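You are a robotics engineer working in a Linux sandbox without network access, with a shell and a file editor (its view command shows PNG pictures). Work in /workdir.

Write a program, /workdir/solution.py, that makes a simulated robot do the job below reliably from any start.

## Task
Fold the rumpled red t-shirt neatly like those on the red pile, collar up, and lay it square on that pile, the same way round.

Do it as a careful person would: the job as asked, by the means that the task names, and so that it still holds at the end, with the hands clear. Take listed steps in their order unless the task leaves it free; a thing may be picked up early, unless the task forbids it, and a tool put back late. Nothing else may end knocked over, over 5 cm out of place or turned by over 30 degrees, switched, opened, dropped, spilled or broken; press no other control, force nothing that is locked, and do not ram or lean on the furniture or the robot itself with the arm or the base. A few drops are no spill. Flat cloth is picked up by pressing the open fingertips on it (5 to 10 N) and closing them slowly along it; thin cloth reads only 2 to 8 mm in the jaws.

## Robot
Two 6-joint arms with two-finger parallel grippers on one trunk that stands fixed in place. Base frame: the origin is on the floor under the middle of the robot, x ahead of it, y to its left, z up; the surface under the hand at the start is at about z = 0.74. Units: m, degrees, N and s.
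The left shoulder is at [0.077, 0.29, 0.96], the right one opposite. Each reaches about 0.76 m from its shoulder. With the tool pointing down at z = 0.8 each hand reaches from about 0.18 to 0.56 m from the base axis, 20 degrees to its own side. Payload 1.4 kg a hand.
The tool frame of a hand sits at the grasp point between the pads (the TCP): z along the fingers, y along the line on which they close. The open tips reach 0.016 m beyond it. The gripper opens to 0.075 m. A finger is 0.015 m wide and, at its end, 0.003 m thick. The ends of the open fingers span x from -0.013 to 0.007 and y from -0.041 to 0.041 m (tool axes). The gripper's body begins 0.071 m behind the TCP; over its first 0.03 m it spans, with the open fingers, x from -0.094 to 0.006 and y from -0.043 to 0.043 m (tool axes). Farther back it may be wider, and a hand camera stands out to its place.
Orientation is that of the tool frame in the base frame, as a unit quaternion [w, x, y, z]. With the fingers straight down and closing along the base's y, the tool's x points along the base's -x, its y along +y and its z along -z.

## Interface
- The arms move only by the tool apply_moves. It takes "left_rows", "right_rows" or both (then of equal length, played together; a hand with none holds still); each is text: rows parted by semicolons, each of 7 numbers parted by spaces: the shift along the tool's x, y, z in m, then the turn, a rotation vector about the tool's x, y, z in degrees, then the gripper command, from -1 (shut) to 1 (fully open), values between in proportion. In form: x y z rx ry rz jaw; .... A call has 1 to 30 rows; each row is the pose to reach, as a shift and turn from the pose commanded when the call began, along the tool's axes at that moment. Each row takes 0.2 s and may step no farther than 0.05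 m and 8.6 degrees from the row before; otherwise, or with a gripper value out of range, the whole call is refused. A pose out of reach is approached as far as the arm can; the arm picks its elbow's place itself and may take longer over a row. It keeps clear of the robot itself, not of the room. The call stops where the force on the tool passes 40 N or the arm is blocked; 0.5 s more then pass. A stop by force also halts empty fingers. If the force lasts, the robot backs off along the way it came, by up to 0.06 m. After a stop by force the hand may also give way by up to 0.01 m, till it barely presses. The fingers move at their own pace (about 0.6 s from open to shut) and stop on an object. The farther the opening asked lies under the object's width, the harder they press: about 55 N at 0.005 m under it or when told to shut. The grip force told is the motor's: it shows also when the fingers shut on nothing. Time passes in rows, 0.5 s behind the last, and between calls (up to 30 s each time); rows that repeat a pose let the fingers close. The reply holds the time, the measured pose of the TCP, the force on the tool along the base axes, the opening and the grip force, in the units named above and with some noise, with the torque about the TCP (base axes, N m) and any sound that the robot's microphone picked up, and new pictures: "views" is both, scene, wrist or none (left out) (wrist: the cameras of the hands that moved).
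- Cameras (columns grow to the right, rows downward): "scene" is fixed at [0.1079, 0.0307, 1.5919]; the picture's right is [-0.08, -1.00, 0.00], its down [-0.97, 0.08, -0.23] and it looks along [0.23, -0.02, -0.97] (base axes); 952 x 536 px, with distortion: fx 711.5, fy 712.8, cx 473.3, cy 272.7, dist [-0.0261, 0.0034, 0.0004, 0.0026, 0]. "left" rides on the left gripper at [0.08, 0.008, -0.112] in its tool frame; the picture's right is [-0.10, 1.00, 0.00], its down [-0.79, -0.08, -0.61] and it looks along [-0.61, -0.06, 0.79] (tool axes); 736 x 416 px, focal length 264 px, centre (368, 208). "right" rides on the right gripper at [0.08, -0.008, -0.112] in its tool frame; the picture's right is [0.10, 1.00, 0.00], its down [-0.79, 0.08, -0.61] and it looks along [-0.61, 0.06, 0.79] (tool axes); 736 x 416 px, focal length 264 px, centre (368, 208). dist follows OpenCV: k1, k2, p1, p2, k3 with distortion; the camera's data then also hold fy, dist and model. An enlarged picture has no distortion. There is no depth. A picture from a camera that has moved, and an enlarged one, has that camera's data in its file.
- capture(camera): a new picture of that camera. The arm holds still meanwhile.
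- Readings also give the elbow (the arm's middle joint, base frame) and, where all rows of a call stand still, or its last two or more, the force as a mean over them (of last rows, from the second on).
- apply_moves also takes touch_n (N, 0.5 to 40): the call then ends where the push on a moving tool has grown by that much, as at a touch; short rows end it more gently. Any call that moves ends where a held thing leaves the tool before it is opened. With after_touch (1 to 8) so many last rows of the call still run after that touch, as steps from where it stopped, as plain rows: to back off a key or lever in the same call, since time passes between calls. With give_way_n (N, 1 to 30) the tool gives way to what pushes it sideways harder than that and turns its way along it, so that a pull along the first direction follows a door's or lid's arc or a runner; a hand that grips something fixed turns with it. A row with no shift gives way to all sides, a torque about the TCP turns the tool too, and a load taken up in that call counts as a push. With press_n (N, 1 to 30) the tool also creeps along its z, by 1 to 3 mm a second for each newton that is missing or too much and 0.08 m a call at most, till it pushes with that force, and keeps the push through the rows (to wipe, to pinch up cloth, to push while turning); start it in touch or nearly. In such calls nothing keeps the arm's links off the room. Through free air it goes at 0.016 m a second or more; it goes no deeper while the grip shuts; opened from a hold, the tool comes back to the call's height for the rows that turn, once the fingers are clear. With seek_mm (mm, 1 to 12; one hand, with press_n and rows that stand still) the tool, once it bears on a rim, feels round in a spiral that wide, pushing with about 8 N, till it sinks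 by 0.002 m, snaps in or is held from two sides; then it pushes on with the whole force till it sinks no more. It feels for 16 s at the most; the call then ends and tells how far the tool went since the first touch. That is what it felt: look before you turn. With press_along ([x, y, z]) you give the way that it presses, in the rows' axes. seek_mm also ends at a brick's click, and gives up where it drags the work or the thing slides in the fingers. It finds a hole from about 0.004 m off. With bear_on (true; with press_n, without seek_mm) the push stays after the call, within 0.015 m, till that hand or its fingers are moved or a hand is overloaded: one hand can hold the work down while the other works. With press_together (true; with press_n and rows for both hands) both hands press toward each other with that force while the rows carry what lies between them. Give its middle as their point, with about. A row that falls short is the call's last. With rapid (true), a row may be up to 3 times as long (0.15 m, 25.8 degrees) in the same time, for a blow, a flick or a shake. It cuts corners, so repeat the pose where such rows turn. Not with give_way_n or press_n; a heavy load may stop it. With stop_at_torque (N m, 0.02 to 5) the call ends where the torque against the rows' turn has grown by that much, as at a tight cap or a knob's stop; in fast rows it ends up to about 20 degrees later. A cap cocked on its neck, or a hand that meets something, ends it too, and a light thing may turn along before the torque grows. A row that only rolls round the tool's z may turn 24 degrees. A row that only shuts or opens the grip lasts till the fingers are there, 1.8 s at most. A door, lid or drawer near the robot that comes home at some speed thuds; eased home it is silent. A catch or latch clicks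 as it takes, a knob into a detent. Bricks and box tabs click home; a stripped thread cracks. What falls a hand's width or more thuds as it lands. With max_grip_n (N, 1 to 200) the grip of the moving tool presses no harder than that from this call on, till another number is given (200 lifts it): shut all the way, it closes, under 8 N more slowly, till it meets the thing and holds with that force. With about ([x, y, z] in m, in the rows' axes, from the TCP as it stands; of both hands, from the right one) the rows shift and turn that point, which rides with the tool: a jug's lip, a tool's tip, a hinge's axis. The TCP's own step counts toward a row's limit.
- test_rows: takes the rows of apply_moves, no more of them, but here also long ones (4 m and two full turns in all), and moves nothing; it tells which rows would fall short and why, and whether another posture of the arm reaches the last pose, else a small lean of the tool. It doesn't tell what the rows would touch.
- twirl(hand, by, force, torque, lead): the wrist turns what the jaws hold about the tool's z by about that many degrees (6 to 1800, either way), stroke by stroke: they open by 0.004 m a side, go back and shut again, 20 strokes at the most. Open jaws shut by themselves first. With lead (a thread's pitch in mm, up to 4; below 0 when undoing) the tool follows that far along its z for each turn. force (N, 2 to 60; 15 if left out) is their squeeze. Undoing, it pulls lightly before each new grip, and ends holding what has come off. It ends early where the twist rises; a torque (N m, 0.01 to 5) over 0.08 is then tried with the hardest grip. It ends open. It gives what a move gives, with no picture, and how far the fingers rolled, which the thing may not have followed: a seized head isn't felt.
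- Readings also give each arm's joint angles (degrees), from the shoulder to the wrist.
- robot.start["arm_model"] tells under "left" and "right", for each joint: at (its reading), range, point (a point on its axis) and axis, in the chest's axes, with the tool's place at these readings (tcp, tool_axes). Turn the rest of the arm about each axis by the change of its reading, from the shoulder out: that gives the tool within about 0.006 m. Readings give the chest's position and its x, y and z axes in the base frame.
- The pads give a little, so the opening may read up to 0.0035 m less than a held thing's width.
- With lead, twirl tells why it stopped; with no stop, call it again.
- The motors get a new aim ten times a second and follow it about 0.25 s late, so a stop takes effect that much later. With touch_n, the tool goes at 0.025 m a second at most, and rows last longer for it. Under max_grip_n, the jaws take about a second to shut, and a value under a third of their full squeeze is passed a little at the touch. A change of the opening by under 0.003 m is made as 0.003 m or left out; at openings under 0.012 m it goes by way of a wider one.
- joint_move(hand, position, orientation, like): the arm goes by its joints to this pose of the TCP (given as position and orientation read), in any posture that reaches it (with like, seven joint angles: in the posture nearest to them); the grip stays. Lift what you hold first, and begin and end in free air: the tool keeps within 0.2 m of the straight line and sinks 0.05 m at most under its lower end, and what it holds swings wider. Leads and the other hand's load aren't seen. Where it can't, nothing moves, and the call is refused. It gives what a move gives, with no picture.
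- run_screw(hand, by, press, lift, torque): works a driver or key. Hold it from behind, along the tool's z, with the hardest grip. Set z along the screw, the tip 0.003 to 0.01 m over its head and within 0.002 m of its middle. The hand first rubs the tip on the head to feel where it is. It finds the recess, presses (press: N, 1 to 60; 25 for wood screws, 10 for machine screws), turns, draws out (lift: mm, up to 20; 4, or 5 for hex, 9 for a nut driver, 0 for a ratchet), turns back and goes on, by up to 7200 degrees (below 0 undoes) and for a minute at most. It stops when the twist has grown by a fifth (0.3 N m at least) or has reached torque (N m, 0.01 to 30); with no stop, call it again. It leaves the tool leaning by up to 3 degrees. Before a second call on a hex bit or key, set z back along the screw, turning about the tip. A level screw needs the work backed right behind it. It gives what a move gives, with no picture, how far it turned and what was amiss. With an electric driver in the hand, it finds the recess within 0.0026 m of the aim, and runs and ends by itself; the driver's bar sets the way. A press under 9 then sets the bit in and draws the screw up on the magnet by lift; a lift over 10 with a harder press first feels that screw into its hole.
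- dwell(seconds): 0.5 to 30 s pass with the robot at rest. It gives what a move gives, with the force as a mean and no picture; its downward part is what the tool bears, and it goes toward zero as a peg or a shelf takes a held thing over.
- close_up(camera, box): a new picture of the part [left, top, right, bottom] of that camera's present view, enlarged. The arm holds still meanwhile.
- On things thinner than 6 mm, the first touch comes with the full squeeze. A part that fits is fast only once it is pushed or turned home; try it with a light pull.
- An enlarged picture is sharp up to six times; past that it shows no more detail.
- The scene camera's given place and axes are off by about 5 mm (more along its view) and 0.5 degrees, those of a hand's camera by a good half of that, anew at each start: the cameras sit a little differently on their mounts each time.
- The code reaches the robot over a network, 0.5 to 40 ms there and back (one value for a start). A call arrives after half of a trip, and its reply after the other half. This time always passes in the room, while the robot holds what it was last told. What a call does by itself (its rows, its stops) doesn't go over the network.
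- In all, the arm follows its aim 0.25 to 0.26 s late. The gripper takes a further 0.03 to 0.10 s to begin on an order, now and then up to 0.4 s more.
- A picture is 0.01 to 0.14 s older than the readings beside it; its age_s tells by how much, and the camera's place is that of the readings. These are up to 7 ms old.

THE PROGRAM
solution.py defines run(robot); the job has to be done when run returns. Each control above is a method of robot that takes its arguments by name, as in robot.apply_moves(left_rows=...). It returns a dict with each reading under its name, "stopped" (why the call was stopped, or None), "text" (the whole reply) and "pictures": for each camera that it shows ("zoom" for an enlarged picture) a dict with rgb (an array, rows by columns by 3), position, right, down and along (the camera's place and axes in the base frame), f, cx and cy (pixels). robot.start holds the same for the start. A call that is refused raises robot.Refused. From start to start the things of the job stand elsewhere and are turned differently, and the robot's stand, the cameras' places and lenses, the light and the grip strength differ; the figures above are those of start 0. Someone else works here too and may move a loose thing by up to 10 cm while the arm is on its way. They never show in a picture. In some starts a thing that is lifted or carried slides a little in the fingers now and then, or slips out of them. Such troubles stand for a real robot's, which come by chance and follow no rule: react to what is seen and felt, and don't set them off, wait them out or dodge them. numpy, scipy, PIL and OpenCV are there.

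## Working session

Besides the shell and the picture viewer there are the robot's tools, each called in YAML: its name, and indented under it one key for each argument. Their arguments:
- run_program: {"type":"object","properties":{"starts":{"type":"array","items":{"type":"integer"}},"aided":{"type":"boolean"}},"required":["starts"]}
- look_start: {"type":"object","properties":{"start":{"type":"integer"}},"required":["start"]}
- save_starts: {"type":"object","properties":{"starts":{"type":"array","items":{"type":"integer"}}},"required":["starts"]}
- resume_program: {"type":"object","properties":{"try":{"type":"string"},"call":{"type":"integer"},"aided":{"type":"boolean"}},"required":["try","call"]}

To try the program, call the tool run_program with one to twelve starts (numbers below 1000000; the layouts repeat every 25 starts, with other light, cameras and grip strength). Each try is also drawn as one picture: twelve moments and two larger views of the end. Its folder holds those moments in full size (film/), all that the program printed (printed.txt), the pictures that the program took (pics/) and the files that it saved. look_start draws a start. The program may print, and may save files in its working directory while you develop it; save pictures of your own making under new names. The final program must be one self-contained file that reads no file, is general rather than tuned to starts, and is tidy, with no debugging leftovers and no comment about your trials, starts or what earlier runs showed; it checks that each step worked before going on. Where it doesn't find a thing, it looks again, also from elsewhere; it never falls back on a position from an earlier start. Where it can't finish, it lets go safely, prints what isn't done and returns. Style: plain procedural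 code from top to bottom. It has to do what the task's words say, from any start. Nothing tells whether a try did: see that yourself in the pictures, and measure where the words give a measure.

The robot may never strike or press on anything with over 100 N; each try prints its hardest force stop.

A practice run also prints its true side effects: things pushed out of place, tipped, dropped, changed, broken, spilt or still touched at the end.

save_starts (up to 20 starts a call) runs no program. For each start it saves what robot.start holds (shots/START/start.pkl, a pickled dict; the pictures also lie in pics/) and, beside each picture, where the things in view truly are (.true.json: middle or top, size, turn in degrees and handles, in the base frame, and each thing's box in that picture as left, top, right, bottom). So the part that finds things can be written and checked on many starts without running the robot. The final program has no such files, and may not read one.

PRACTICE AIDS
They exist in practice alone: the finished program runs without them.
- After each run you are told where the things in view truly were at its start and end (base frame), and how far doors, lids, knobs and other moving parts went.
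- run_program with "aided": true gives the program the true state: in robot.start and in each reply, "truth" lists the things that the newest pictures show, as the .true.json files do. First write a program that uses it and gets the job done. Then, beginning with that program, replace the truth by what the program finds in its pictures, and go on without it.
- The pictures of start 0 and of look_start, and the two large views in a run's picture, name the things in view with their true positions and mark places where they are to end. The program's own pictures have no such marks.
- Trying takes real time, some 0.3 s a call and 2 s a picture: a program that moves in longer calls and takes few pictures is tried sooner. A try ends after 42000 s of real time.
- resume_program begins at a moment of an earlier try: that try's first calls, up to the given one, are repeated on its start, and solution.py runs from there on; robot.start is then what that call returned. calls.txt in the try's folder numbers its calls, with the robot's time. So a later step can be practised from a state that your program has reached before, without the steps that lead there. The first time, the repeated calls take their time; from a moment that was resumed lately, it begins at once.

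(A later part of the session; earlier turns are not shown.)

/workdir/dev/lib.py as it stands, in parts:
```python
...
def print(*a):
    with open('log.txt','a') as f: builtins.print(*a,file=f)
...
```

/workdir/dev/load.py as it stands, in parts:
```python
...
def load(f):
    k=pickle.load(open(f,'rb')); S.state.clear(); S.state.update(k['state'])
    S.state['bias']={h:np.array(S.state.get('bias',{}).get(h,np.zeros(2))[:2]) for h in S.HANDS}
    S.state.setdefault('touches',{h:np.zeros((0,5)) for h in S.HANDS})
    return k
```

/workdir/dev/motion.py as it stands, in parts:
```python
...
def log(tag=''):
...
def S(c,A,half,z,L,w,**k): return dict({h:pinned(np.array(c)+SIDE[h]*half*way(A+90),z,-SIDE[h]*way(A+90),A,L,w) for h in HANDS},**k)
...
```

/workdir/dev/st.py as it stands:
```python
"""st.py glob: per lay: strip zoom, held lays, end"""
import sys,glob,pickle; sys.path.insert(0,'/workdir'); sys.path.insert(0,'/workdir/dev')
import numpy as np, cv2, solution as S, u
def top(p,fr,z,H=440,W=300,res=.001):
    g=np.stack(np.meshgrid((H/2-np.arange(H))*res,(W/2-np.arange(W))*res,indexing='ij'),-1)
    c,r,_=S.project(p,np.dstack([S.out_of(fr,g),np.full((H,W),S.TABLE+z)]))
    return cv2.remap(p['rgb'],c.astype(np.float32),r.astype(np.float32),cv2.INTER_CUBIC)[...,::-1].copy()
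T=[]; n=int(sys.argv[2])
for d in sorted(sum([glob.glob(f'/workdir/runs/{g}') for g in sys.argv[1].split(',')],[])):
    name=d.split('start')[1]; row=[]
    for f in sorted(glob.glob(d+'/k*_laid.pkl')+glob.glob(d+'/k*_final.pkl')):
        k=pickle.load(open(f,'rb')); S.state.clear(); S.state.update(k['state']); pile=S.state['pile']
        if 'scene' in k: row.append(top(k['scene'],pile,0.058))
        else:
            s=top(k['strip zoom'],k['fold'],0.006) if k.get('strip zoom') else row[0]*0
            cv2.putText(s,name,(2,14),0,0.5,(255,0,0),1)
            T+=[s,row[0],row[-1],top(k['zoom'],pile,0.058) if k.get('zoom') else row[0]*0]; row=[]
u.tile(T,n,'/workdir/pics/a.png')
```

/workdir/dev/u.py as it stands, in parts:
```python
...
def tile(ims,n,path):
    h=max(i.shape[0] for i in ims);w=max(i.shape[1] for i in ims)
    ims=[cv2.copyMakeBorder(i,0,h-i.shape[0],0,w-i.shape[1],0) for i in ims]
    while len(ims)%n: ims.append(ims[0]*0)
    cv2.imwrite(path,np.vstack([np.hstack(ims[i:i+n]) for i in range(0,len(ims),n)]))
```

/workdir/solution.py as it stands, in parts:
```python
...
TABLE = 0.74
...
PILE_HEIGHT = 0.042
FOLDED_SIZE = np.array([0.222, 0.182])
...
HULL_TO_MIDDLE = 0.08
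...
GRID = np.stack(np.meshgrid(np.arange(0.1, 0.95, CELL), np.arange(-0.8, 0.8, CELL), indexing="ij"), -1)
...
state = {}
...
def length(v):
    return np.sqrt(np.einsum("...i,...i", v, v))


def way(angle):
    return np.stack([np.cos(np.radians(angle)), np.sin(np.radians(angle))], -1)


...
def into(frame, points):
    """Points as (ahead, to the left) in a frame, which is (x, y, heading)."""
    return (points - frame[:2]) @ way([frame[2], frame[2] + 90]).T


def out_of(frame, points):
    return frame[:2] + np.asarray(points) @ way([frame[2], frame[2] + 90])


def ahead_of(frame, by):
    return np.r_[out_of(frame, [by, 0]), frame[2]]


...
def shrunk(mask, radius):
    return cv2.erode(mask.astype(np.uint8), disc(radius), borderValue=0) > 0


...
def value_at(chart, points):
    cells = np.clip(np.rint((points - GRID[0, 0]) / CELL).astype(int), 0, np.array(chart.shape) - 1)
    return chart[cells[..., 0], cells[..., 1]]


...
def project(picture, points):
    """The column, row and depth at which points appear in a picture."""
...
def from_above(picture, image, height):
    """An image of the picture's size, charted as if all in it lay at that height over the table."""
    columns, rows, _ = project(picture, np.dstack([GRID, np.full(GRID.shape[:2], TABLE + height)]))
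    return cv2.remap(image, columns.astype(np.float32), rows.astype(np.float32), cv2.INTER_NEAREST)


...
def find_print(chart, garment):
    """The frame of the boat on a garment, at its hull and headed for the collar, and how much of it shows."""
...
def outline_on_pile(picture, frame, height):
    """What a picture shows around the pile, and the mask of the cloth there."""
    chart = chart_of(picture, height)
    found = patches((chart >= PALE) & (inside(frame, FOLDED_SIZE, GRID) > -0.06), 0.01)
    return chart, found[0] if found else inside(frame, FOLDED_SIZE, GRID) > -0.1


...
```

```bash
cd /workdir; grep JUDGE runs/069_*/log.txt | cut -c1-220; cat /tmp/tc.py | head -40; python3 /tmp/tc.py '069_*' 2>&1 | tail -12; python3 dev/st.py '069_*' 6
```

```text
runs/069_start8102/log.txt:[1742|143.8] JUDGE crease 20 size [227.693 202.926] low [-116.834 -106.751] high [110.859  96.175] out 10 neck [ 71.546 -31.568] hull [-66.673  -4.876] miss 26 [100.076  98.765]
runs/069_start8109/log.txt:[2027|174.7] JUDGE crease 16 size [212.562 214.954] low [-121.839 -107.018] high [ 94.53  107.935] out 11 neck [70.406  6.094] hull [-61.032  14.867] miss 27 [101.276 100.862]
runs/069_start8111/log.txt:[1693|145.2] JUDGE crease 26 size [214.33 177.51] low [-115.222  -90.599] high [99.109 86.911] out 7 neck [73.078 19.904] hull [-61.157   7.976] miss 22 [98.811 99.888]
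runs/069_start8113/log.txt:[1433|122.0] JUDGE crease 26 size [221.171 192.054] low [-114.823  -94.778] high [107.284  97.276] out 4 neck [84.046  7.93 ] hull [-56.887   8.071] miss 8 [99.137 98.57 ]
runs/069_start8114/log.txt:[1848|162.6] JUDGE crease 15 size [213.759 206.271] low [-116.134 -104.589] high [101.736 101.682] out 17 neck [80.628  9.356] hull [-55.023  16.839] miss 18 [94.118 98.045]
runs/069_start8122/log.txt:[2022|180.0] JUDGE crease 23 size [228.177 202.989] low [-117.011 -110.532] high [111.167  92.457] out 7 neck [75.583  0.78 ] hull [-64.105 -10.622] miss 17 [106.829 105.414]
import sys,glob,pickle,numpy as np,re; sys.path.insert(0,'/workdir'); from solution import *
for f in sorted(glob.glob('/workdir/runs/*/k*_final.pkl')):
    k=pickle.load(open(f,'rb')); T=k['state'].get('truth')
    if not T: continue
    T=T['things'] if isinstance(T,dict) else T
    sh=[t for t in T if t['name']=='red t-shirt']
    if not sh: continue
    sh=sh[0]; n=int(re.search(r'start(\d+)',f).group(1))%25
    P={9:(.658,.026,46),14:(.658,.026,46),19:(.658,.026,46),22:(.587,.026,46)}.get(n)
    pl=[t for t in T if t['name']=='folded red t-shirt' and t['centre'][2]>.76]
    if pl: P=(*pl[0]['centre'][:2],pl[0]['yaw']+90)
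    if P is None: P=k['state']['pile']
    P=np.array(P)
    print(f[14:],'top',sh['top_z'],'centre',(into(P,np.array(sh['centre'][:2]))*1000).round(),'neck',(into(P,np.array(sh['neck'][:2]))*1000).round(),'corners',(into(P,np.array(sh['corners'])[:,:2])*1000).round().tolist(),[k for k in sh if k not in('name','centre','corners','top_z','own_corners','neck','box')],bool(pl))
    print('      ',[l[l.index('JUDGE'):].strip()[:150] for l in open(os.path.dirname(f)+'/log.txt') if 'JUDGE' in l])
069_start8102/k18_final.pkl top 0.817 centre [-12.   2.] neck [104. -30.] corners [[-103.0, 93.0], [-117.0, -68.0], [92.0, -110.0], [102.0, 88.0]] ['lies_open'] True
       ['JUDGE crease 20 size [227.693 202.926] low [-116.834 -106.751] high [110.859  96.175] out 10 neck [ 71.546 -31.568] hull [-66.673  -4.876] miss 26 [10']
069_start8109/k19_final.pkl top 0.822 centre [-19.   4.] neck [96.  5.] corners [[94.0, 85.0], [-124.0, 83.0], [-118.0, -72.0], [68.0, -118.0]] ['lies_open'] True
       ['JUDGE crease 16 size [212.562 214.954] low [-121.839 -107.018] high [ 94.53  107.935] out 11 neck [70.406  6.094] hull [-61.032  14.867] miss 27 [101.']
069_start8111/k18_final.pkl top 0.824 centre [-16.   0.] neck [101.   2.] corners [[102.0, 81.0], [-109.0, 68.0], [-107.0, -62.0], [96.0, -74.0]] ['lies_open'] True
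       ['JUDGE crease 26 size [214.33 177.51] low [-115.222  -90.599] high [99.109 86.911] out 7 neck [73.078 19.904] hull [-61.157   7.976] miss 22 [98.811 99']
069_start8113/k15_final.pkl top 0.817 centre [-10.   5.] neck [108.   9.] corners [[105.0, 95.0], [-104.0, 83.0], [-113.0, -70.0], [97.0, -89.0]] ['lies_open'] True
       ['JUDGE crease 26 size [221.171 192.054] low [-114.823  -94.778] high [107.284  97.276] out 4 neck [84.046  7.93 ] hull [-56.887   8.071] miss 8 [99.137']
069_start8114/k19_final.pkl top 0.825 centre [-11.   9.] neck [107.   3.] corners [[-112.0, 78.0], [-106.0, -53.0], [74.0, -100.0], [107.0, 91.0]] ['lies_open'] True
       ['JUDGE crease 15 size [213.759 206.271] low [-116.134 -104.589] high [101.736 101.682] out 17 neck [80.628  9.356] hull [-55.023  16.839] miss 18 [94.1']
069_start8122/k17_final.pkl top 0.821 centre [-17. -19.] neck [108.   6.] corners [[80.0, 93.0], [-114.0, 53.0], [-114.0, -104.0], [100.0, -106.0]] ['lies_open'] True
       ['JUDGE crease 23 size [228.177 202.989] low [-117.011 -110.532] high [111.167  92.457] out 7 neck [75.583  0.78 ] hull [-64.105 -10.622] miss 17 [106.8']
```

View /workdir/pics/a.png

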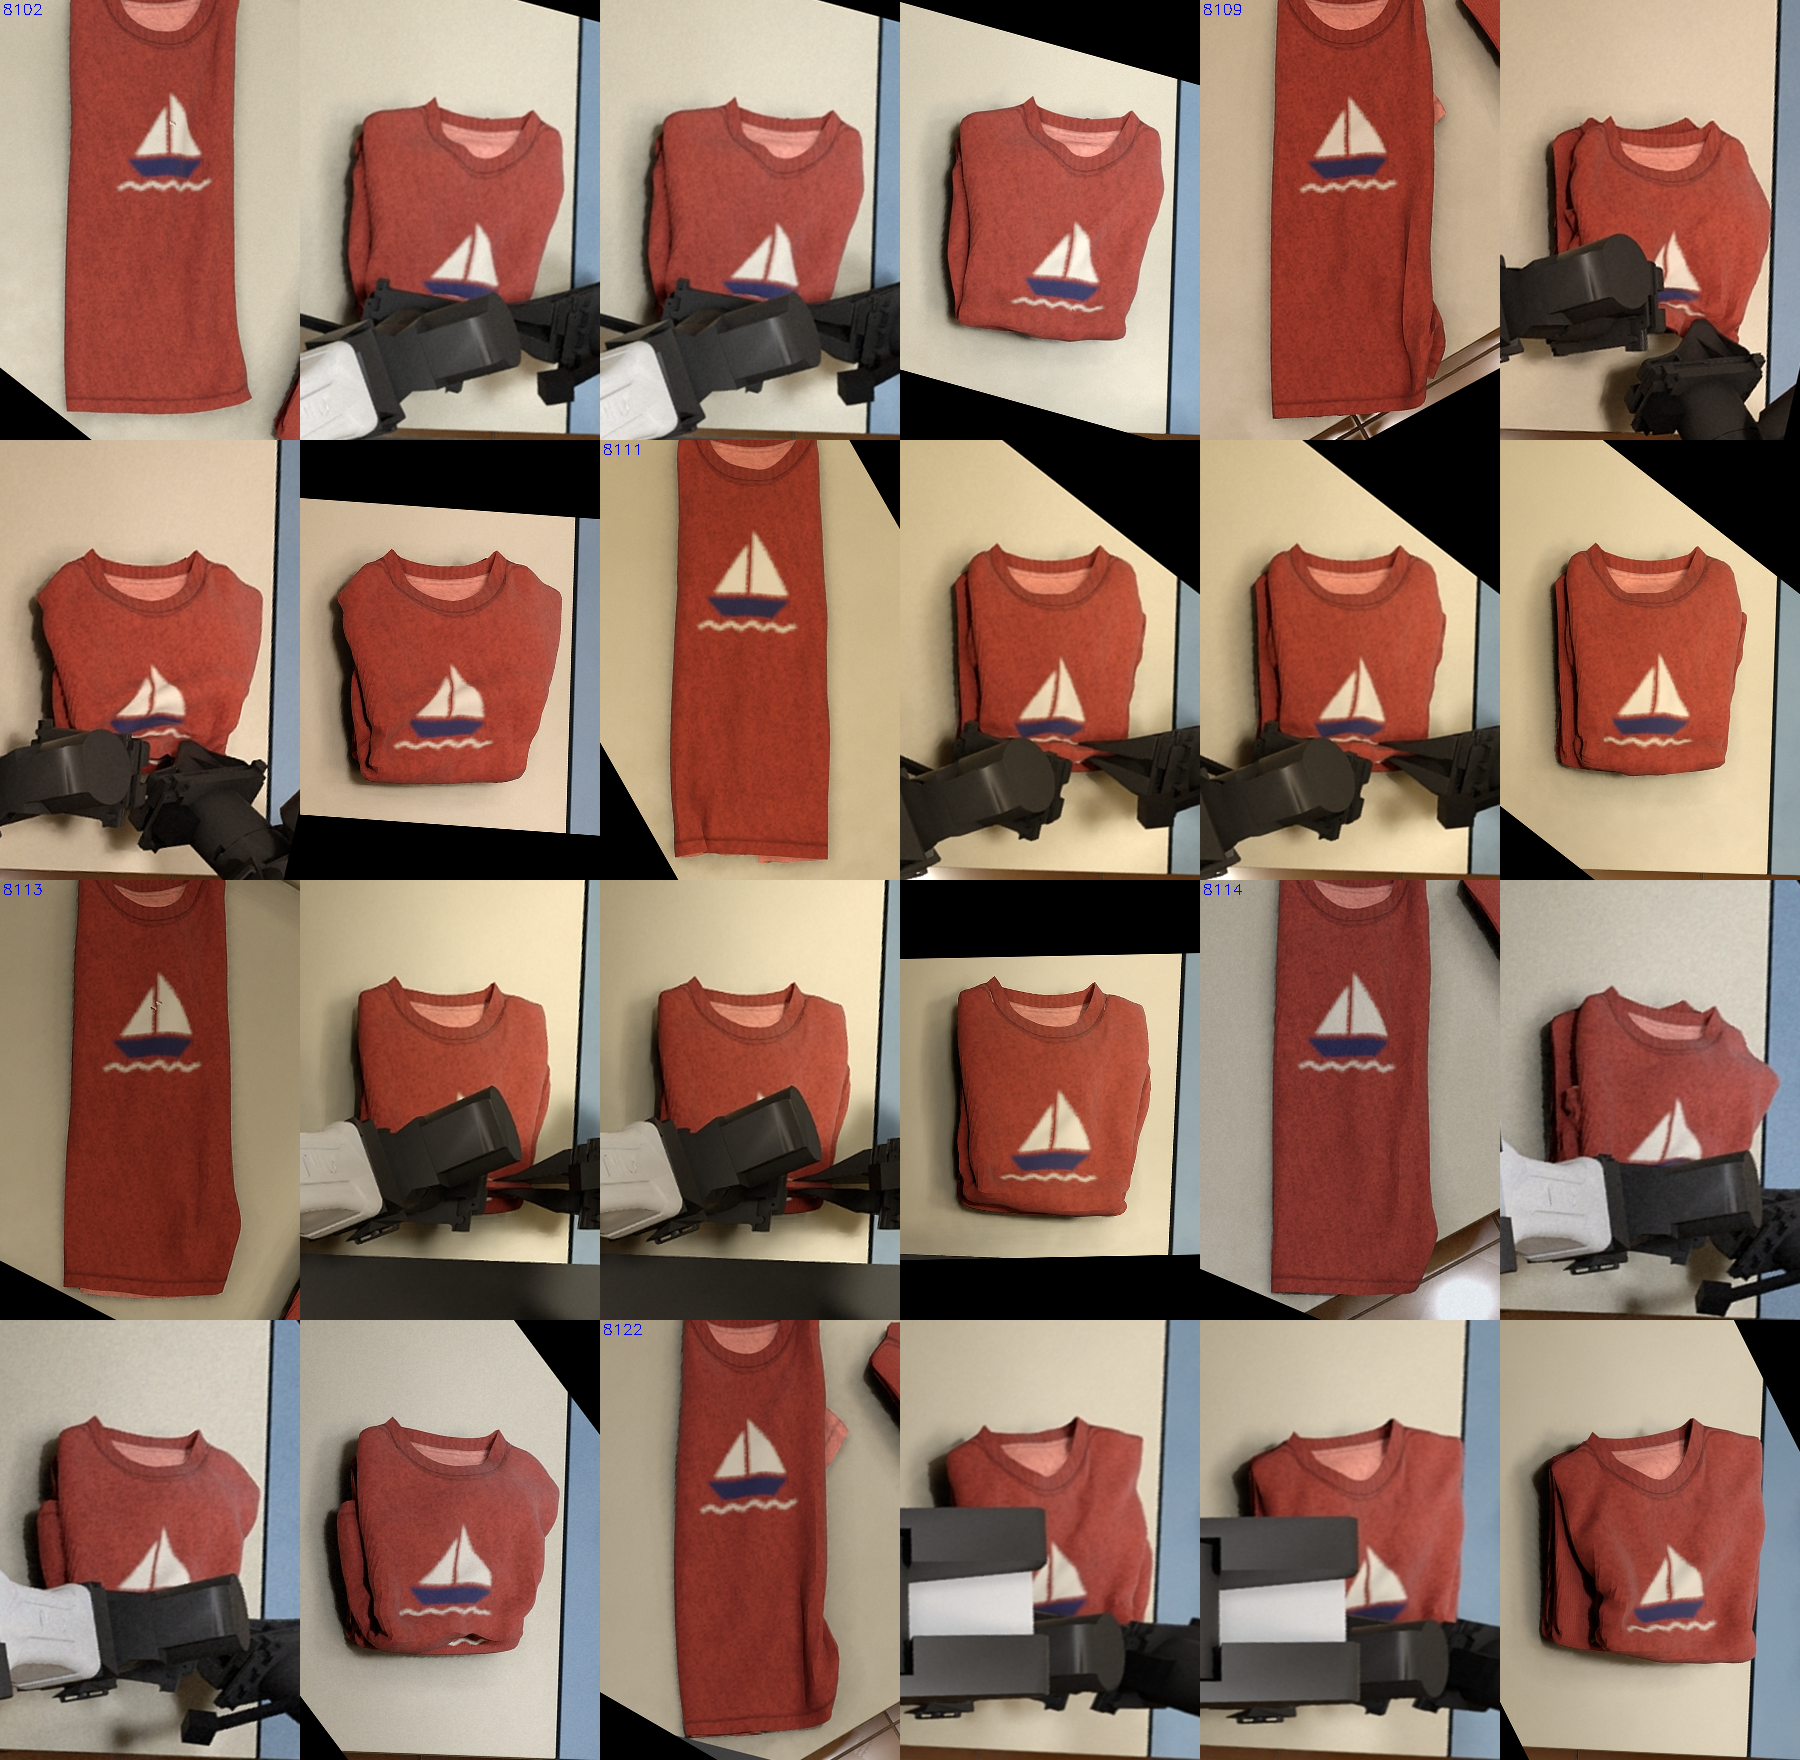

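```bash
cd /workdir; cat dev/jz.py; python3 dev/jz.py 6 '069_*'
```

```text
"""jz.py cols glob...: wrist before / wrist after / scene zoom, with the judge's numbers"""
import sys,glob,pickle; sys.path.insert(0,'/workdir'); sys.path.insert(0,'/workdir/dev')
import numpy as np, cv2, solution as S, u
def top(p,fr,z,n=300):
    g=np.stack(np.meshgrid((n/2-np.arange(n))*.001,(n/2-np.arange(n))*.001,indexing='ij'),-1)
    c,r,_=S.project(p,np.dstack([S.out_of(fr,g),np.full((n,n),S.TABLE+z)]))
    return cv2.remap(p['rgb'],c.astype(np.float32),r.astype(np.float32),cv2.INTER_CUBIC)[...,::-1].copy()
T=[]
for pat in sys.argv[2:]:
 for f in sorted(glob.glob(f'/workdir/runs/{pat}/k*_final.pkl')):
    d=pickle.load(open(f,'rb')); S.state.clear(); S.state.update(d['state']); name=f.split('start')[1][:8]
    S.dbg=lambda *a: print(name,*[np.round(x).astype(int) if isinstance(x,np.ndarray) else x for x in a][1:])
    m=S.judge(d['before'],d['after'])[0]
    b=S.find_print(*S.outline_on_pile(d['before'],S.state['pile'],.042))[0]; fr=S.state['pile'] if b is None else S.ahead_of(b,.08)
    for p,z,F in ((d['before'],0.042,fr),(d['after'],0.055,fr),(d.get('zoom'),0.055,S.state['pile'])):
        im=top(p,F,z) if p else np.zeros((300,300,3),np.uint8); cv2.rectangle(im,(150-91,150-111),(150+91,150+111),(0,255,0),1); cv2.putText(im,f'{name} {m:.2f}',(2,12),0,0.45,(255,0,0),1); T.append(im)
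u.tile(T,int(sys.argv[1]),'/workdir/pics/a.png')
8102/k18 20 size [228 203] low [-117 -107] high [111  96] out 10 neck [ 72 -32] hull [-67  -5] miss 26 [100  99]
8109/k19 16 size [213 215] low [-122 -107] high [ 95 108] out 11 neck [70  6] hull [-61  15] miss 27 [101 101]
8111/k18 26 size [214 178] low [-115  -91] high [99 87] out 7 neck [73 20] hull [-61   8] miss 22 [ 99 100]
8113/k15 26 size [221 192] low [-115  -95] high [107  97] out 4 neck [84  8] hull [-57   8] miss 8 [99 99]
8114/k19 15 size [214 206] low [-116 -105] high [102 102] out 17 neck [81  9] hull [-55  17] miss 18 [94 98]
8122/k17 23 size [228 203] low [-117 -111] high [111  92] out 7 neck [76  1] hull [-64 -11] miss 17 [107 105]
```

View /workdir/pics/a.png

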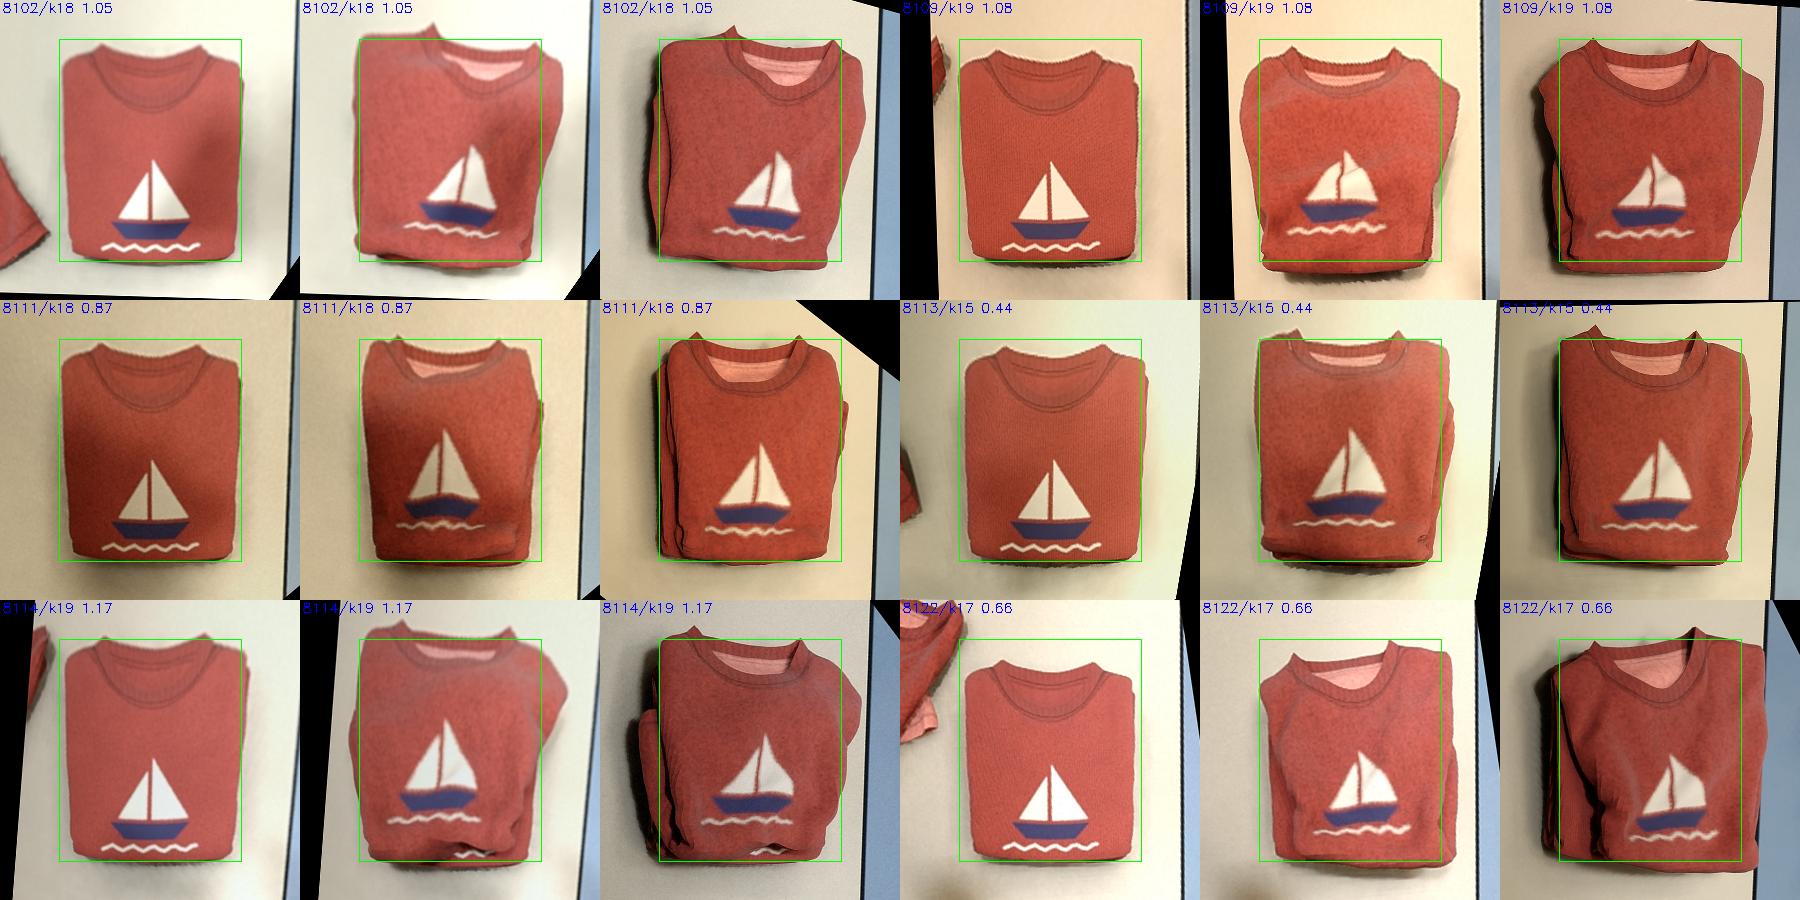

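```bash
cd /workdir; cat /tmp/cw.py; ls runs | wc -l; ls runs/069_start8111; ls runs/*/k*_final.pkl | wc -l; python3 /tmp/cw.py '06*' 2>&1 | cut -c1-200 | tail -50
```

```text
import re,glob,sys,numpy as np
np.set_printoptions(precision=0,suppress=True,linewidth=200)
rx=re.compile(r"\|([lr]) \[([^\]]*)\] \[([^\]]*)\] e=\[([^\]]*)\] F=\[([^\]]*)\] w=([\d.]+)")
f=lambda s:np.array([float(x) for x in s.replace(',',' ').split()])
for p in sum([sorted(glob.glob(f'/workdir/runs/{g}/log.txt')) for g in sys.argv[1:]],[]):
    on=False
    for l in open(p):
        if 'ONTO PILE' in l: on=True; P={'l':[],'r':[]}; turn=[f(x) for x in re.findall(r'\[([^\]|]*)\]',l)]; continue
        if on and 'JUDGE' in l:
            on=False; o=[]
            for h in 'lr':
                R=P[h]; pins=[i for i in range(len(R)-1) if R[i][4]>0.03 and R[i+1][4]<0.03]
                ws=[R[min(i+2,len(R)-1)][4]*1000 for i in pins if R[i][0][2]<.8]
                top=[r for r in R if r[0][2]>0.99 and 0.001<r[4]<0.015]
                i=[i for i in pins if R[i][0][2]<.8][-1]
                o.append(f"{h} {','.join(f'{w:.1f}' for w in ws):12} top {top[0][4]*1000 if top else 0:.1f} z{(R[i][0][2]-.74)*1000:3.0f} lean{np.linalg.norm(R[i][1][1:]):3.0f}"); P[h]=R[i][0]
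            m=re.search(r'(?:crease (\d+) )?size \[([^\]]*)\].* out (-?\d+).*miss (\d+)',l)
            m and print(p.split('runs/')[1][:3],p.split('start')[1][:4],f'turn{turn[1][2]-turn[0][2]:4.0f} span{np.linalg.norm((P["l"]-P["r"])[:2])*1000:4.0f}',*o,'| crease',m.group(1),f(m.group(2)),'out',m.group(3),'miss',m.group(4))
        if on:
            for h,pos,ang,e,F,w in rx.findall(l): P[h].append((f(pos),f(ang),f(e),f(F),float(w)))
177
calls.txt
film
film.png
k01_look.pkl
k02_aim.pkl
k03_look.pkl
k04_aim.pkl
k05_look.pkl
k06_aim.pkl
k07_aim.pkl
k08_look.pkl
k09_aim.pkl
k10_aim.pkl
k11_look.pkl
k12_aim.pkl
k13_aim.pkl
k14_look.pkl
k15_aim.pkl
k16_aim.pkl
k17_laid.pkl
k18_final.pkl
log.txt
pics
printed.txt
solution.py
107
062 5019 turn  31 span  62 l 6.2          top 6.2 z  8 lean 41 r 7.6          top 7.4 z 18 lean 41 | crease 20 [215. 183.] out 2 miss 11
063 6003 turn -14 span  62 l 8.0          top 7.4 z  6 lean 42 r 7.0          top 6.7 z 11 lean 32 | crease 31 [225. 174.] out 6 miss 11
063 6012 turn -22 span  61 l 6.8          top 6.8 z 10 lean 41 r 8.3          top 7.9 z  9 lean 32 | crease 38 [216. 193.] out 6 miss 11
063 6013 turn   5 span 101 l 8.4          top 8.2 z 10 lean 41 r 7.0          top 7.0 z  1 lean 26 | crease 36 [223. 189.] out 14 miss 20
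063 6013 turn  -0 span 103 l 7.7          top 7.4 z 10 lean 41 r 8.2          top 5.5 z  1 lean 25 | crease 37 [233. 201.] out 11 miss 19
063 6016 turn  -5 span 103 l 7.7          top 7.7 z  9 lean 41 r 7.0          top 6.8 z  4 lean 25 | crease 23 [211. 180.] out 8 miss 11
063 6023 turn -10 span  63 l 7.3          top 6.8 z 10 lean 42 r 7.0          top 6.6 z  9 lean 27 | crease 21 [222. 180.] out 0 miss 21
063 6114 turn  29 span  63 l 8.6          top 8.2 z  2 lean 41 r 8.6          top 8.2 z 23 lean 41 | crease 12 [223. 203.] out 20 miss 21
063 6119 turn  30 span  59 l 6.5          top 6.2 z  8 lean 41 r 7.7          top 7.4 z 18 lean 41 | crease 17 [225. 196.] out 13 miss 20
063 6122 turn  31 span  88 l 6.6          top 6.6 z  9 lean 41 r 4.4          top 3.7 z  6 lean 50 | crease 15 [222. 212.] out 8 miss 30
063 6209 turn  32 span  91 l 6.8          top 6.8 z  4 lean 31 r 6.8          top 6.5 z  8 lean 41 | crease 13 [225. 188.] out 3 miss 8
063 6214 turn  28 span  69 l 6.8          top 6.8 z  2 lean 42 r 6.5          top 5.9 z 22 lean 41 | crease 18 [222. 201.] out 11 miss 26
063 6222 turn  31 span  97 l 7.0          top 6.9 z 10 lean 41 r 6.7          top 6.6 z  5 lean 31 | crease 28 [189. 206.] out 5 miss 41
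064 7102 turn -19 span  56 l 7.5          top 7.3 z 12 lean 41 r 8.0          top 8.0 z  9 lean 32 | crease 26 [214. 188.] out 4 miss 17
064 7108 turn -20 span  65 l 7.7          top 6.8 z  4 lean 42 r 7.7          top 7.4 z  2 lean 31 | crease 34 [214. 200.] out 5 miss 18
064 7109 turn  33 span  81 l 7.0          top 6.8 z  5 lean 36 r 6.6          top 6.2 z  9 lean 41 | crease 15 [206. 185.] out 3 miss 24
064 7113 turn  12 span 100 l 7.5          top 7.0 z  9 lean 41 r 7.8          top 7.5 z  1 lean 25 | crease 26 [229. 197.] out 18 miss 16
064 7114 turn  29 span  71 l 6.2          top 5.9 z  2 lean 42 r 7.3          top 7.0 z 23 lean 37 | crease 12 [215. 210.] out 4 miss 28
064 7115 turn  -5 span  78 l 7.2          top 6.2 z  3 lean 41 r 7.9          top 7.8 z  6 lean 22 | crease 31 [224. 175.] out 3 miss 26
064 7119 turn  32 span  66 l 8.1          top 8.1 z  7 lean 41 r 7.5          top 7.2 z 17 lean 41 | crease 13 [218. 183.] out 8 miss 21
064 7134 turn  33 span  95 l 6.5          top 6.5 z  6 lean 36 r 6.5          top 6.5 z  7 lean 36 | crease 16 [228. 201.] out 1 miss 19
064 7139 turn  31 span  74 l 6.0          top 6.0 z  3 lean 41 r 7.6          top 7.4 z 23 lean 41 | crease 20 [209. 208.] out 4 miss 26
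064 7144 turn  30 span  67 l 8.3          top 7.7 z  7 lean 36 r 6.5          top 6.3 z 15 lean 36 | crease 16 [217. 206.] out 11 miss 24
064 7147 turn  34 span  80 l 8.0          top 8.0 z  9 lean 42 r 7.8          top 7.6 z  2 lean 42 | crease 16 [210. 205.] out 4 miss 23
069 8102 turn -24 span  66 l 6.8          top 6.8 z 11 lean 42 r 7.2          top 6.8 z  8 lean 31 | crease 20 [228. 203.] out 10 miss 26
069 8109 turn  31 span  74 l 6.7          top 6.5 z  6 lean 42 r 6.9          top 6.3 z  8 lean 41 | crease 16 [213. 215.] out 11 miss 27
069 8111 turn -23 span  58 l 6.4          top 6.1 z -1 lean 42 r 7.0          top 7.0 z  8 lean 31 | crease 26 [214. 178.] out 7 miss 22
069 8113 turn -29 span  65 l 7.2          top 6.8 z 13 lean 41 r 6.5          top 6.5 z  1 lean 32 | crease 26 [221. 192.] out 4 miss 8
069 8114 turn  29 span  51 l 7.2          top 7.0 z  2 lean 41 r 6.1          top 6.0 z 26 lean 36 | crease 15 [214. 206.] out 17 miss 18
069 8122 turn  32 span  72 l 6.7          top 6.7 z  9 lean 41 r 6.7          top 6.7 z  8 lean 38 | crease 23 [228. 203.] out 7 miss 17
```

```bash
cd /workdir; cat dev/st.py; grep -h "strip?" runs/069*/log.txt | grep -o "widths.*ends" | tail -20; grep -H "insets\|ONTO PILE\|marks" runs/069*/log.txt | cut -c1-170
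```

```text
"""st.py glob: per lay: strip zoom, held lays, end"""
import sys,glob,pickle; sys.path.insert(0,'/workdir'); sys.path.insert(0,'/workdir/dev')
import numpy as np, cv2, solution as S, u
def top(p,fr,z,H=440,W=300,res=.001):
    g=np.stack(np.meshgrid((H/2-np.arange(H))*res,(W/2-np.arange(W))*res,indexing='ij'),-1)
    c,r,_=S.project(p,np.dstack([S.out_of(fr,g),np.full((H,W),S.TABLE+z)]))
    return cv2.remap(p['rgb'],c.astype(np.float32),r.astype(np.float32),cv2.INTER_CUBIC)[...,::-1].copy()
T=[]; n=int(sys.argv[2])
for d in sorted(sum([glob.glob(f'/workdir/runs/{g}') for g in sys.argv[1].split(',')],[])):
    name=d.split('start')[1]; row=[]
    for f in sorted(glob.glob(d+'/k*_laid.pkl')+glob.glob(d+'/k*_final.pkl')):
        k=pickle.load(open(f,'rb')); S.state.clear(); S.state.update(k['state']); pile=S.state['pile']
        if 'scene' in k: row.append(top(k['scene'],pile,0.058))
        else:
            s=top(k['strip zoom'],k['fold'],0.006) if k.get('strip zoom') else row[0]*0
            cv2.putText(s,name,(2,14),0,0.5,(255,0,0),1)
            T+=[s,row[0],row[-1],top(k['zoom'],pile,0.058) if k.get('zoom') else row[0]*0]; row=[]
u.tile(T,n,'/workdir/pics/a.png')
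widths [0.204 0.236 0.259 0.274 0.288 0.348 0.379 0.424 0.408] ends
widths [0.299 0.307 0.305 0.317 0.317 0.321 0.321 0.365 0.433 0.453 0.463] ends
widths [0.304 0.314 0.316 0.316 0.316 0.32  0.318 0.32  0.35  0.382 0.392] ends
widths [0.184 0.177 0.173 0.171 0.17  0.169 0.168 0.166 0.163 0.165 0.167] ends
widths [0.178 0.223 0.239 0.255 0.269 0.281 0.292 0.351 0.377 0.412] ends
widths [0.31  0.32  0.318 0.317 0.319 0.32  0.321 0.322 0.387 0.416 0.439] ends
widths [0.166 0.176 0.172 0.164 0.163 0.164 0.165 0.164 0.162 0.172 0.16 ] ends
widths [0.217 0.234 0.251 0.265 0.297 0.339 0.373 0.368 0.379] ends
widths [0.299 0.309 0.313 0.315 0.317 0.318 0.32  0.321 0.343 0.392 0.402] ends
widths [0.157 0.16  0.161 0.161 0.157 0.155 0.155 0.152 0.15  0.146 0.144] ends
widths [0.2   0.236 0.255 0.276 0.295 0.349 0.389 0.415 0.403] ends
widths [0.307 0.307 0.309 0.313 0.314 0.315 0.317 0.363 0.422 0.454 0.44 ] ends
widths [0.171 0.18  0.174 0.169 0.166 0.162 0.162 0.159 0.157 0.155 0.154] ends
widths [0.094 0.152 0.184 0.218 0.247 0.268 0.285 0.326 0.409] ends
widths [0.31  0.322 0.322 0.326 0.324 0.326 0.324 0.326 0.38  0.401 0.431] ends
widths [0.161 0.167 0.161 0.16  0.159 0.158 0.156 0.158 0.157 0.156 0.156] ends
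widths [0.169 0.22  0.243 0.257 0.27  0.286 0.382] ends
widths [0.309 0.312 0.311 0.313 0.313 0.317 0.316 0.315 0.37  0.388] ends
widths [0.158 0.164 0.16  0.15  0.153 0.156 0.153 0.152 0.158 0.169 0.148] ends
runs/069_start8102/log.txt:[1415|114.1] insets [-57, -67, -76, -87, -96]
runs/069_start8102/log.txt:[1421|119.6] ONTO PILE [ 0.432  0.026 24.691] [ 0.382 -0.243  0.91 ]
runs/069_start8102/log.txt:[1694|136.3] marks [ 0.078 -0.027] wanted [0.079, np.float64(-0.016573229122578945)]
runs/069_start8109/log.txt:[1480|130.8] insets [-49, -60, -71, -82]
runs/069_start8109/log.txt:[1488|138.9] ONTO PILE [ 0.426  0.187 14.572] [ 0.653  0.019 45.926]
runs/069_start8109/log.txt:[1846|159.5] marks [ 0.062 -0.015] wanted [0.079, np.float64(-2.126324821873169e-05)]
runs/069_start8109/log.txt:[1990|166.8] marks [0.071 0.001] wanted [0.079, np.float64(-2.126324821873169e-05)]
runs/069_start8111/log.txt:[1278|110.6] insets [-51, -60, -70, -81, -84]
runs/069_start8111/log.txt:[1284|116.5] ONTO PILE [ 0.462  0.034 24.366] [ 0.436 -0.345  1.014]
runs/069_start8111/log.txt:[1646|136.9] marks [ 0.077 -0.002] wanted [0.079, np.float64(-0.002282994521459421)]
runs/069_start8113/log.txt:[1039|90.1] insets [-58, -68, -78, -88, -97]
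runs/069_start8113/log.txt:[1045|96.0] ONTO PILE [ 0.421  0.101 30.239] [ 0.333 -0.199  1.085]
runs/069_start8113/log.txt:[1393|114.8] marks [0.083 0.002] wanted [0.079, np.float64(-0.0062786033291721815)]
runs/069_start8114/log.txt:[1294|120.1] insets [-52, -63, -70, -81, -85]
runs/069_start8114/log.txt:[1302|127.7] ONTO PILE [ 0.422  0.19  16.915] [ 0.653  0.028 46.178]
runs/069_start8114/log.txt:[1626|147.4] marks [ 0.067 -0.02 ] wanted [0.079, np.float64(-0.003676679964770141)]
runs/069_start8114/log.txt:[1809|155.0] marks [ 0.082 -0.005] wanted [0.079, np.float64(-0.003676679964770141)]
runs/069_start8122/log.txt:[1565|139.2] insets [-54, -65, -75, -82]
runs/069_start8122/log.txt:[1572|146.6] ONTO PILE [ 0.391  0.214 13.922] [ 0.576  0.02  46.319]
runs/069_start8122/log.txt:[1856|165.3] marks [0.083 0.024] wanted [0.079, np.float64(0.0014477593340948723)]
runs/069_start8122/log.txt:[1989|172.4] marks [0.078 0.011] wanted [0.079, np.float64(0.0014477593340948723)]
```

```bash
cd /workdir; cat > /tmp/sw.py <<'E'
import re,glob,sys,numpy as np
f=lambda s:np.array([float(x) for x in s.replace(',',' ').split()])
for p in sum([sorted(glob.glob(f'/workdir/runs/{g}/log.txt')) for g in sys.argv[1:]],[]):
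    for l in open(p):
        m=re.search(r'strip\?.*widths \[([^\]]*)\] ends \[([^\]]*)\] neck \[([^\]]*)\]',l)
        if m: w,e,n=map(f,m.groups())
        m=re.search(r'(?:crease (\d+) )?size \[([^\]]*)\] low \[([^\]]*)\] high \[([^\]]*)\].* out (-?\d+) neck \[([^\]]*)\].*miss (\d+)',l)
        if m: print(p.split('runs/')[1][:3],p.split('start')[1][:4],int(p.split('start')[1][:4])%25 in(9,14,19,22),'hem/fold/sh',(w[[0,1,5,-2,-1]]*1000).round(),'mean',round(w.mean()*1000),'neck',round(n[1]*1000),'| W',round(f(m.group(2))[1]),'out',m.group(5),'neck',round(f(m.group(6))[1]-(f(m.group(3))[1]+f(m.group(4))[1])/2),'miss',m.group(7))
E
python3 /tmp/sw.py '06*' | sort -k3,3 -s
```

```text
063 6003 False hem/fold/sh [156. 157. 160. 158. 156.] mean 158 neck 5 | W 174 out 6 neck -4 miss 11
063 6012 False hem/fold/sh [158. 160. 157. 158. 160.] mean 158 neck 6 | W 193 out 6 neck 5 miss 11
063 6013 False hem/fold/sh [156. 153. 155. 161. 151.] mean 155 neck 6 | W 189 out 14 neck -3 miss 20
063 6013 False hem/fold/sh [152. 160. 168. 162. 160.] mean 163 neck -4 | W 201 out 11 neck -10 miss 19
063 6016 False hem/fold/sh [169. 165. 157. 157. 155.] mean 159 neck -4 | W 180 out 8 neck -8 miss 11
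063 6023 False hem/fold/sh [177. 179. 173. 163. 163.] mean 171 neck 1 | W 180 out 0 neck -8 miss 21
064 7102 False hem/fold/sh [170. 168. 162. 156. 157.] mean 162 neck -8 | W 188 out 4 neck -17 miss 17
064 7108 False hem/fold/sh [160. 164. 164. 159. 159.] mean 162 neck 9 | W 200 out 5 neck 18 miss 18
064 7113 False hem/fold/sh [164. 161. 157. 151. 151.] mean 157 neck 4 | W 197 out 18 neck 6 miss 16
064 7115 False hem/fold/sh [165. 166. 168. 161. 161.] mean 166 neck -3 | W 175 out 3 neck 6 miss 26
069 8102 False hem/fold/sh [184. 177. 169. 165. 167.] mean 170 neck -11 | W 203 out 10 neck -26 miss 26
069 8111 False hem/fold/sh [157. 160. 155. 146. 144.] mean 154 neck -2 | W 178 out 7 neck 22 miss 22
069 8113 False hem/fold/sh [171. 180. 162. 155. 154.] mean 164 neck -4 | W 192 out 4 neck 7 miss 8
062 5019 True hem/fold/sh [160. 161. 162. 158. 159.] mean 160 neck -6 | W 183 out 2 neck -3 miss 11
063 6114 True hem/fold/sh [169. 164. 160. 158. 157.] mean 161 neck -4 | W 203 out 20 neck 8 miss 21
063 6119 True hem/fold/sh [144. 167. 156. 154. 147.] mean 156 neck -10 | W 196 out 13 neck -4 miss 20
063 6122 True hem/fold/sh [167. 171. 162. 159. 153.] mean 164 neck 7 | W 212 out 8 neck 18 miss 30
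063 6209 True hem/fold/sh [154. 168. 178. 175. 171.] mean 173 neck 17 | W 188 out 3 neck 6 miss 8
063 6214 True hem/fold/sh [155. 166. 177. 175. 170.] mean 172 neck 7 | W 201 out 11 neck 26 miss 26
063 6222 True hem/fold/sh [184. 183. 171. 168. 168.] mean 176 neck 16 | W 206 out 5 neck 2 miss 41
064 7109 True hem/fold/sh [175. 172. 165. 164. 156.] mean 166 neck 0 | W 185 out 3 neck 13 miss 24
064 7114 True hem/fold/sh [155. 163. 163. 164. 159.] mean 162 neck -4 | W 210 out 4 neck -7 miss 28
064 7119 True hem/fold/sh [166. 166. 163. 161. 156.] mean 164 neck -5 | W 183 out 8 neck -1 miss 21
064 7134 True hem/fold/sh [146. 156. 184. 177. 174.] mean 173 neck 16 | W 201 out 1 neck 13 miss 19
064 7139 True hem/fold/sh [170. 172. 167. 158. 160.] mean 166 neck 2 | W 208 out 4 neck 9 miss 26
064 7144 True hem/fold/sh [156. 165. 151. 159. 154.] mean 157 neck -9 | W 206 out 11 neck -14 miss 24
064 7147 True hem/fold/sh [164. 168. 163. 174. 151.] mean 163 neck 14 | W 205 out 4 neck 13 miss 23
069 8109 True hem/fold/sh [166. 176. 164. 172. 160.] mean 166 neck 6 | W 215 out 11 neck 6 miss 27
069 8114 True hem/fold/sh [161. 167. 158. 156. 156.] mean 159 neck -2 | W 206 out 17 neck 11 miss 18
069 8122 True hem/fold/sh [158. 164. 156. 169. 148.] mean 156 neck 9 | W 203 out 7 neck 10 miss 17
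```

```bash
cd /workdir; cat > /tmp/nk.py <<'E'
import sys,glob,pickle; sys.path.insert(0,'/workdir'); sys.path.insert(0,'/workdir/dev')
import numpy as np, cv2, solution as S, u
from solution import *
T=[]
for pat in sys.argv[1:]:
 for f in sorted(glob.glob(f'/workdir/runs/{pat}/k*_final.pkl')):
    d=pickle.load(open(f,'rb')); S.state.clear(); S.state.update(d['state']); name=f.split('start')[1][:8]
    before,after=d['before'],d['after']
    boat = find_print(*outline_on_pile(before, state["pile"], PILE_HEIGHT))[0]
    frame = state["pile"] if boat is None else ahead_of(boat, HULL_TO_MIDDLE)
    bare = into(frame, GRID[outline_on_pile(before, frame, PILE_HEIGHT - 0.008)[1]])
    bare = bare[np.abs(bare[:, 1]) < min(bare[:, 1].max() + 0.01, 0.001 - bare[:, 1].min())]
    middle, scale = (bare.min(0) + bare.max(0)) / 2, np.clip(FOLDED_SIZE / np.ptp(bare, axis=0), 0.9, 1.1)
    chart, mask = outline_on_pile(after, frame, PILE_HEIGHT + 0.016)
    grid = (into(frame, GRID) - middle) * scale
    light = from_above(after, cv2.blur(after["rgb"][..., 1], (3, 3)), PILE_HEIGHT + 0.016)
    band=(light > 1.4 * value_at(light, GRID - 0.007 * way(frame[2])) + 5)
    neckline = grid[band & (length(grid - [0.095, 0]) < 0.055)]
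    if len(neckline)<20: print(name,'none'); continue
    old = np.median(neckline[neckline[:, 0] < np.percentile(neckline[:, 0], 2) + 0.012], 0)
    sel=band & shrunk(mask,2) & (length(grid-[0.095,0])<0.075) & (grid[...,0]>0.045)
    pts=grid[sel]
    new=np.percentile(pts,[3,97],axis=0).mean(0) if len(pts)>=20 else np.array([9,9])
    n=200
    g=np.stack(np.meshgrid(0.16-np.arange(130)*.001,(n/2-np.arange(n+0))*.0012,indexing='ij'),-1)
    P=out_of(frame,g/scale+middle)
    c,r,_=project(after,np.dstack([P,np.full(g.shape[:2],TABLE+.058)]))
    im=cv2.remap(after['rgb'],c.astype(np.float32),r.astype(np.float32),cv2.INTER_CUBIC)[...,::-1].copy()
    m=value_at(sel,P); im[m]=(im[m]*0.6+np.array([0,100,0])).astype(np.uint8)
    for p,col in ((old,(255,0,0)),(new,(0,0,0))): cv2.circle(im,(int(n/2-p[1]/.0012),int((0.16-p[0])/.001)),3,col,-1)
    cv2.putText(im,f'{name} {old[0]*1000:.0f},{old[1]*1000:.0f} {new[0]*1000:.0f},{new[1]*1000:.0f}',(2,12),0,0.4,(255,0,0),1); T.append(im)
u.tile(T,8,'/workdir/pics/a.png')
E
python3 /tmp/nk.py '06*' '05*'
```

```text
(no output)
```

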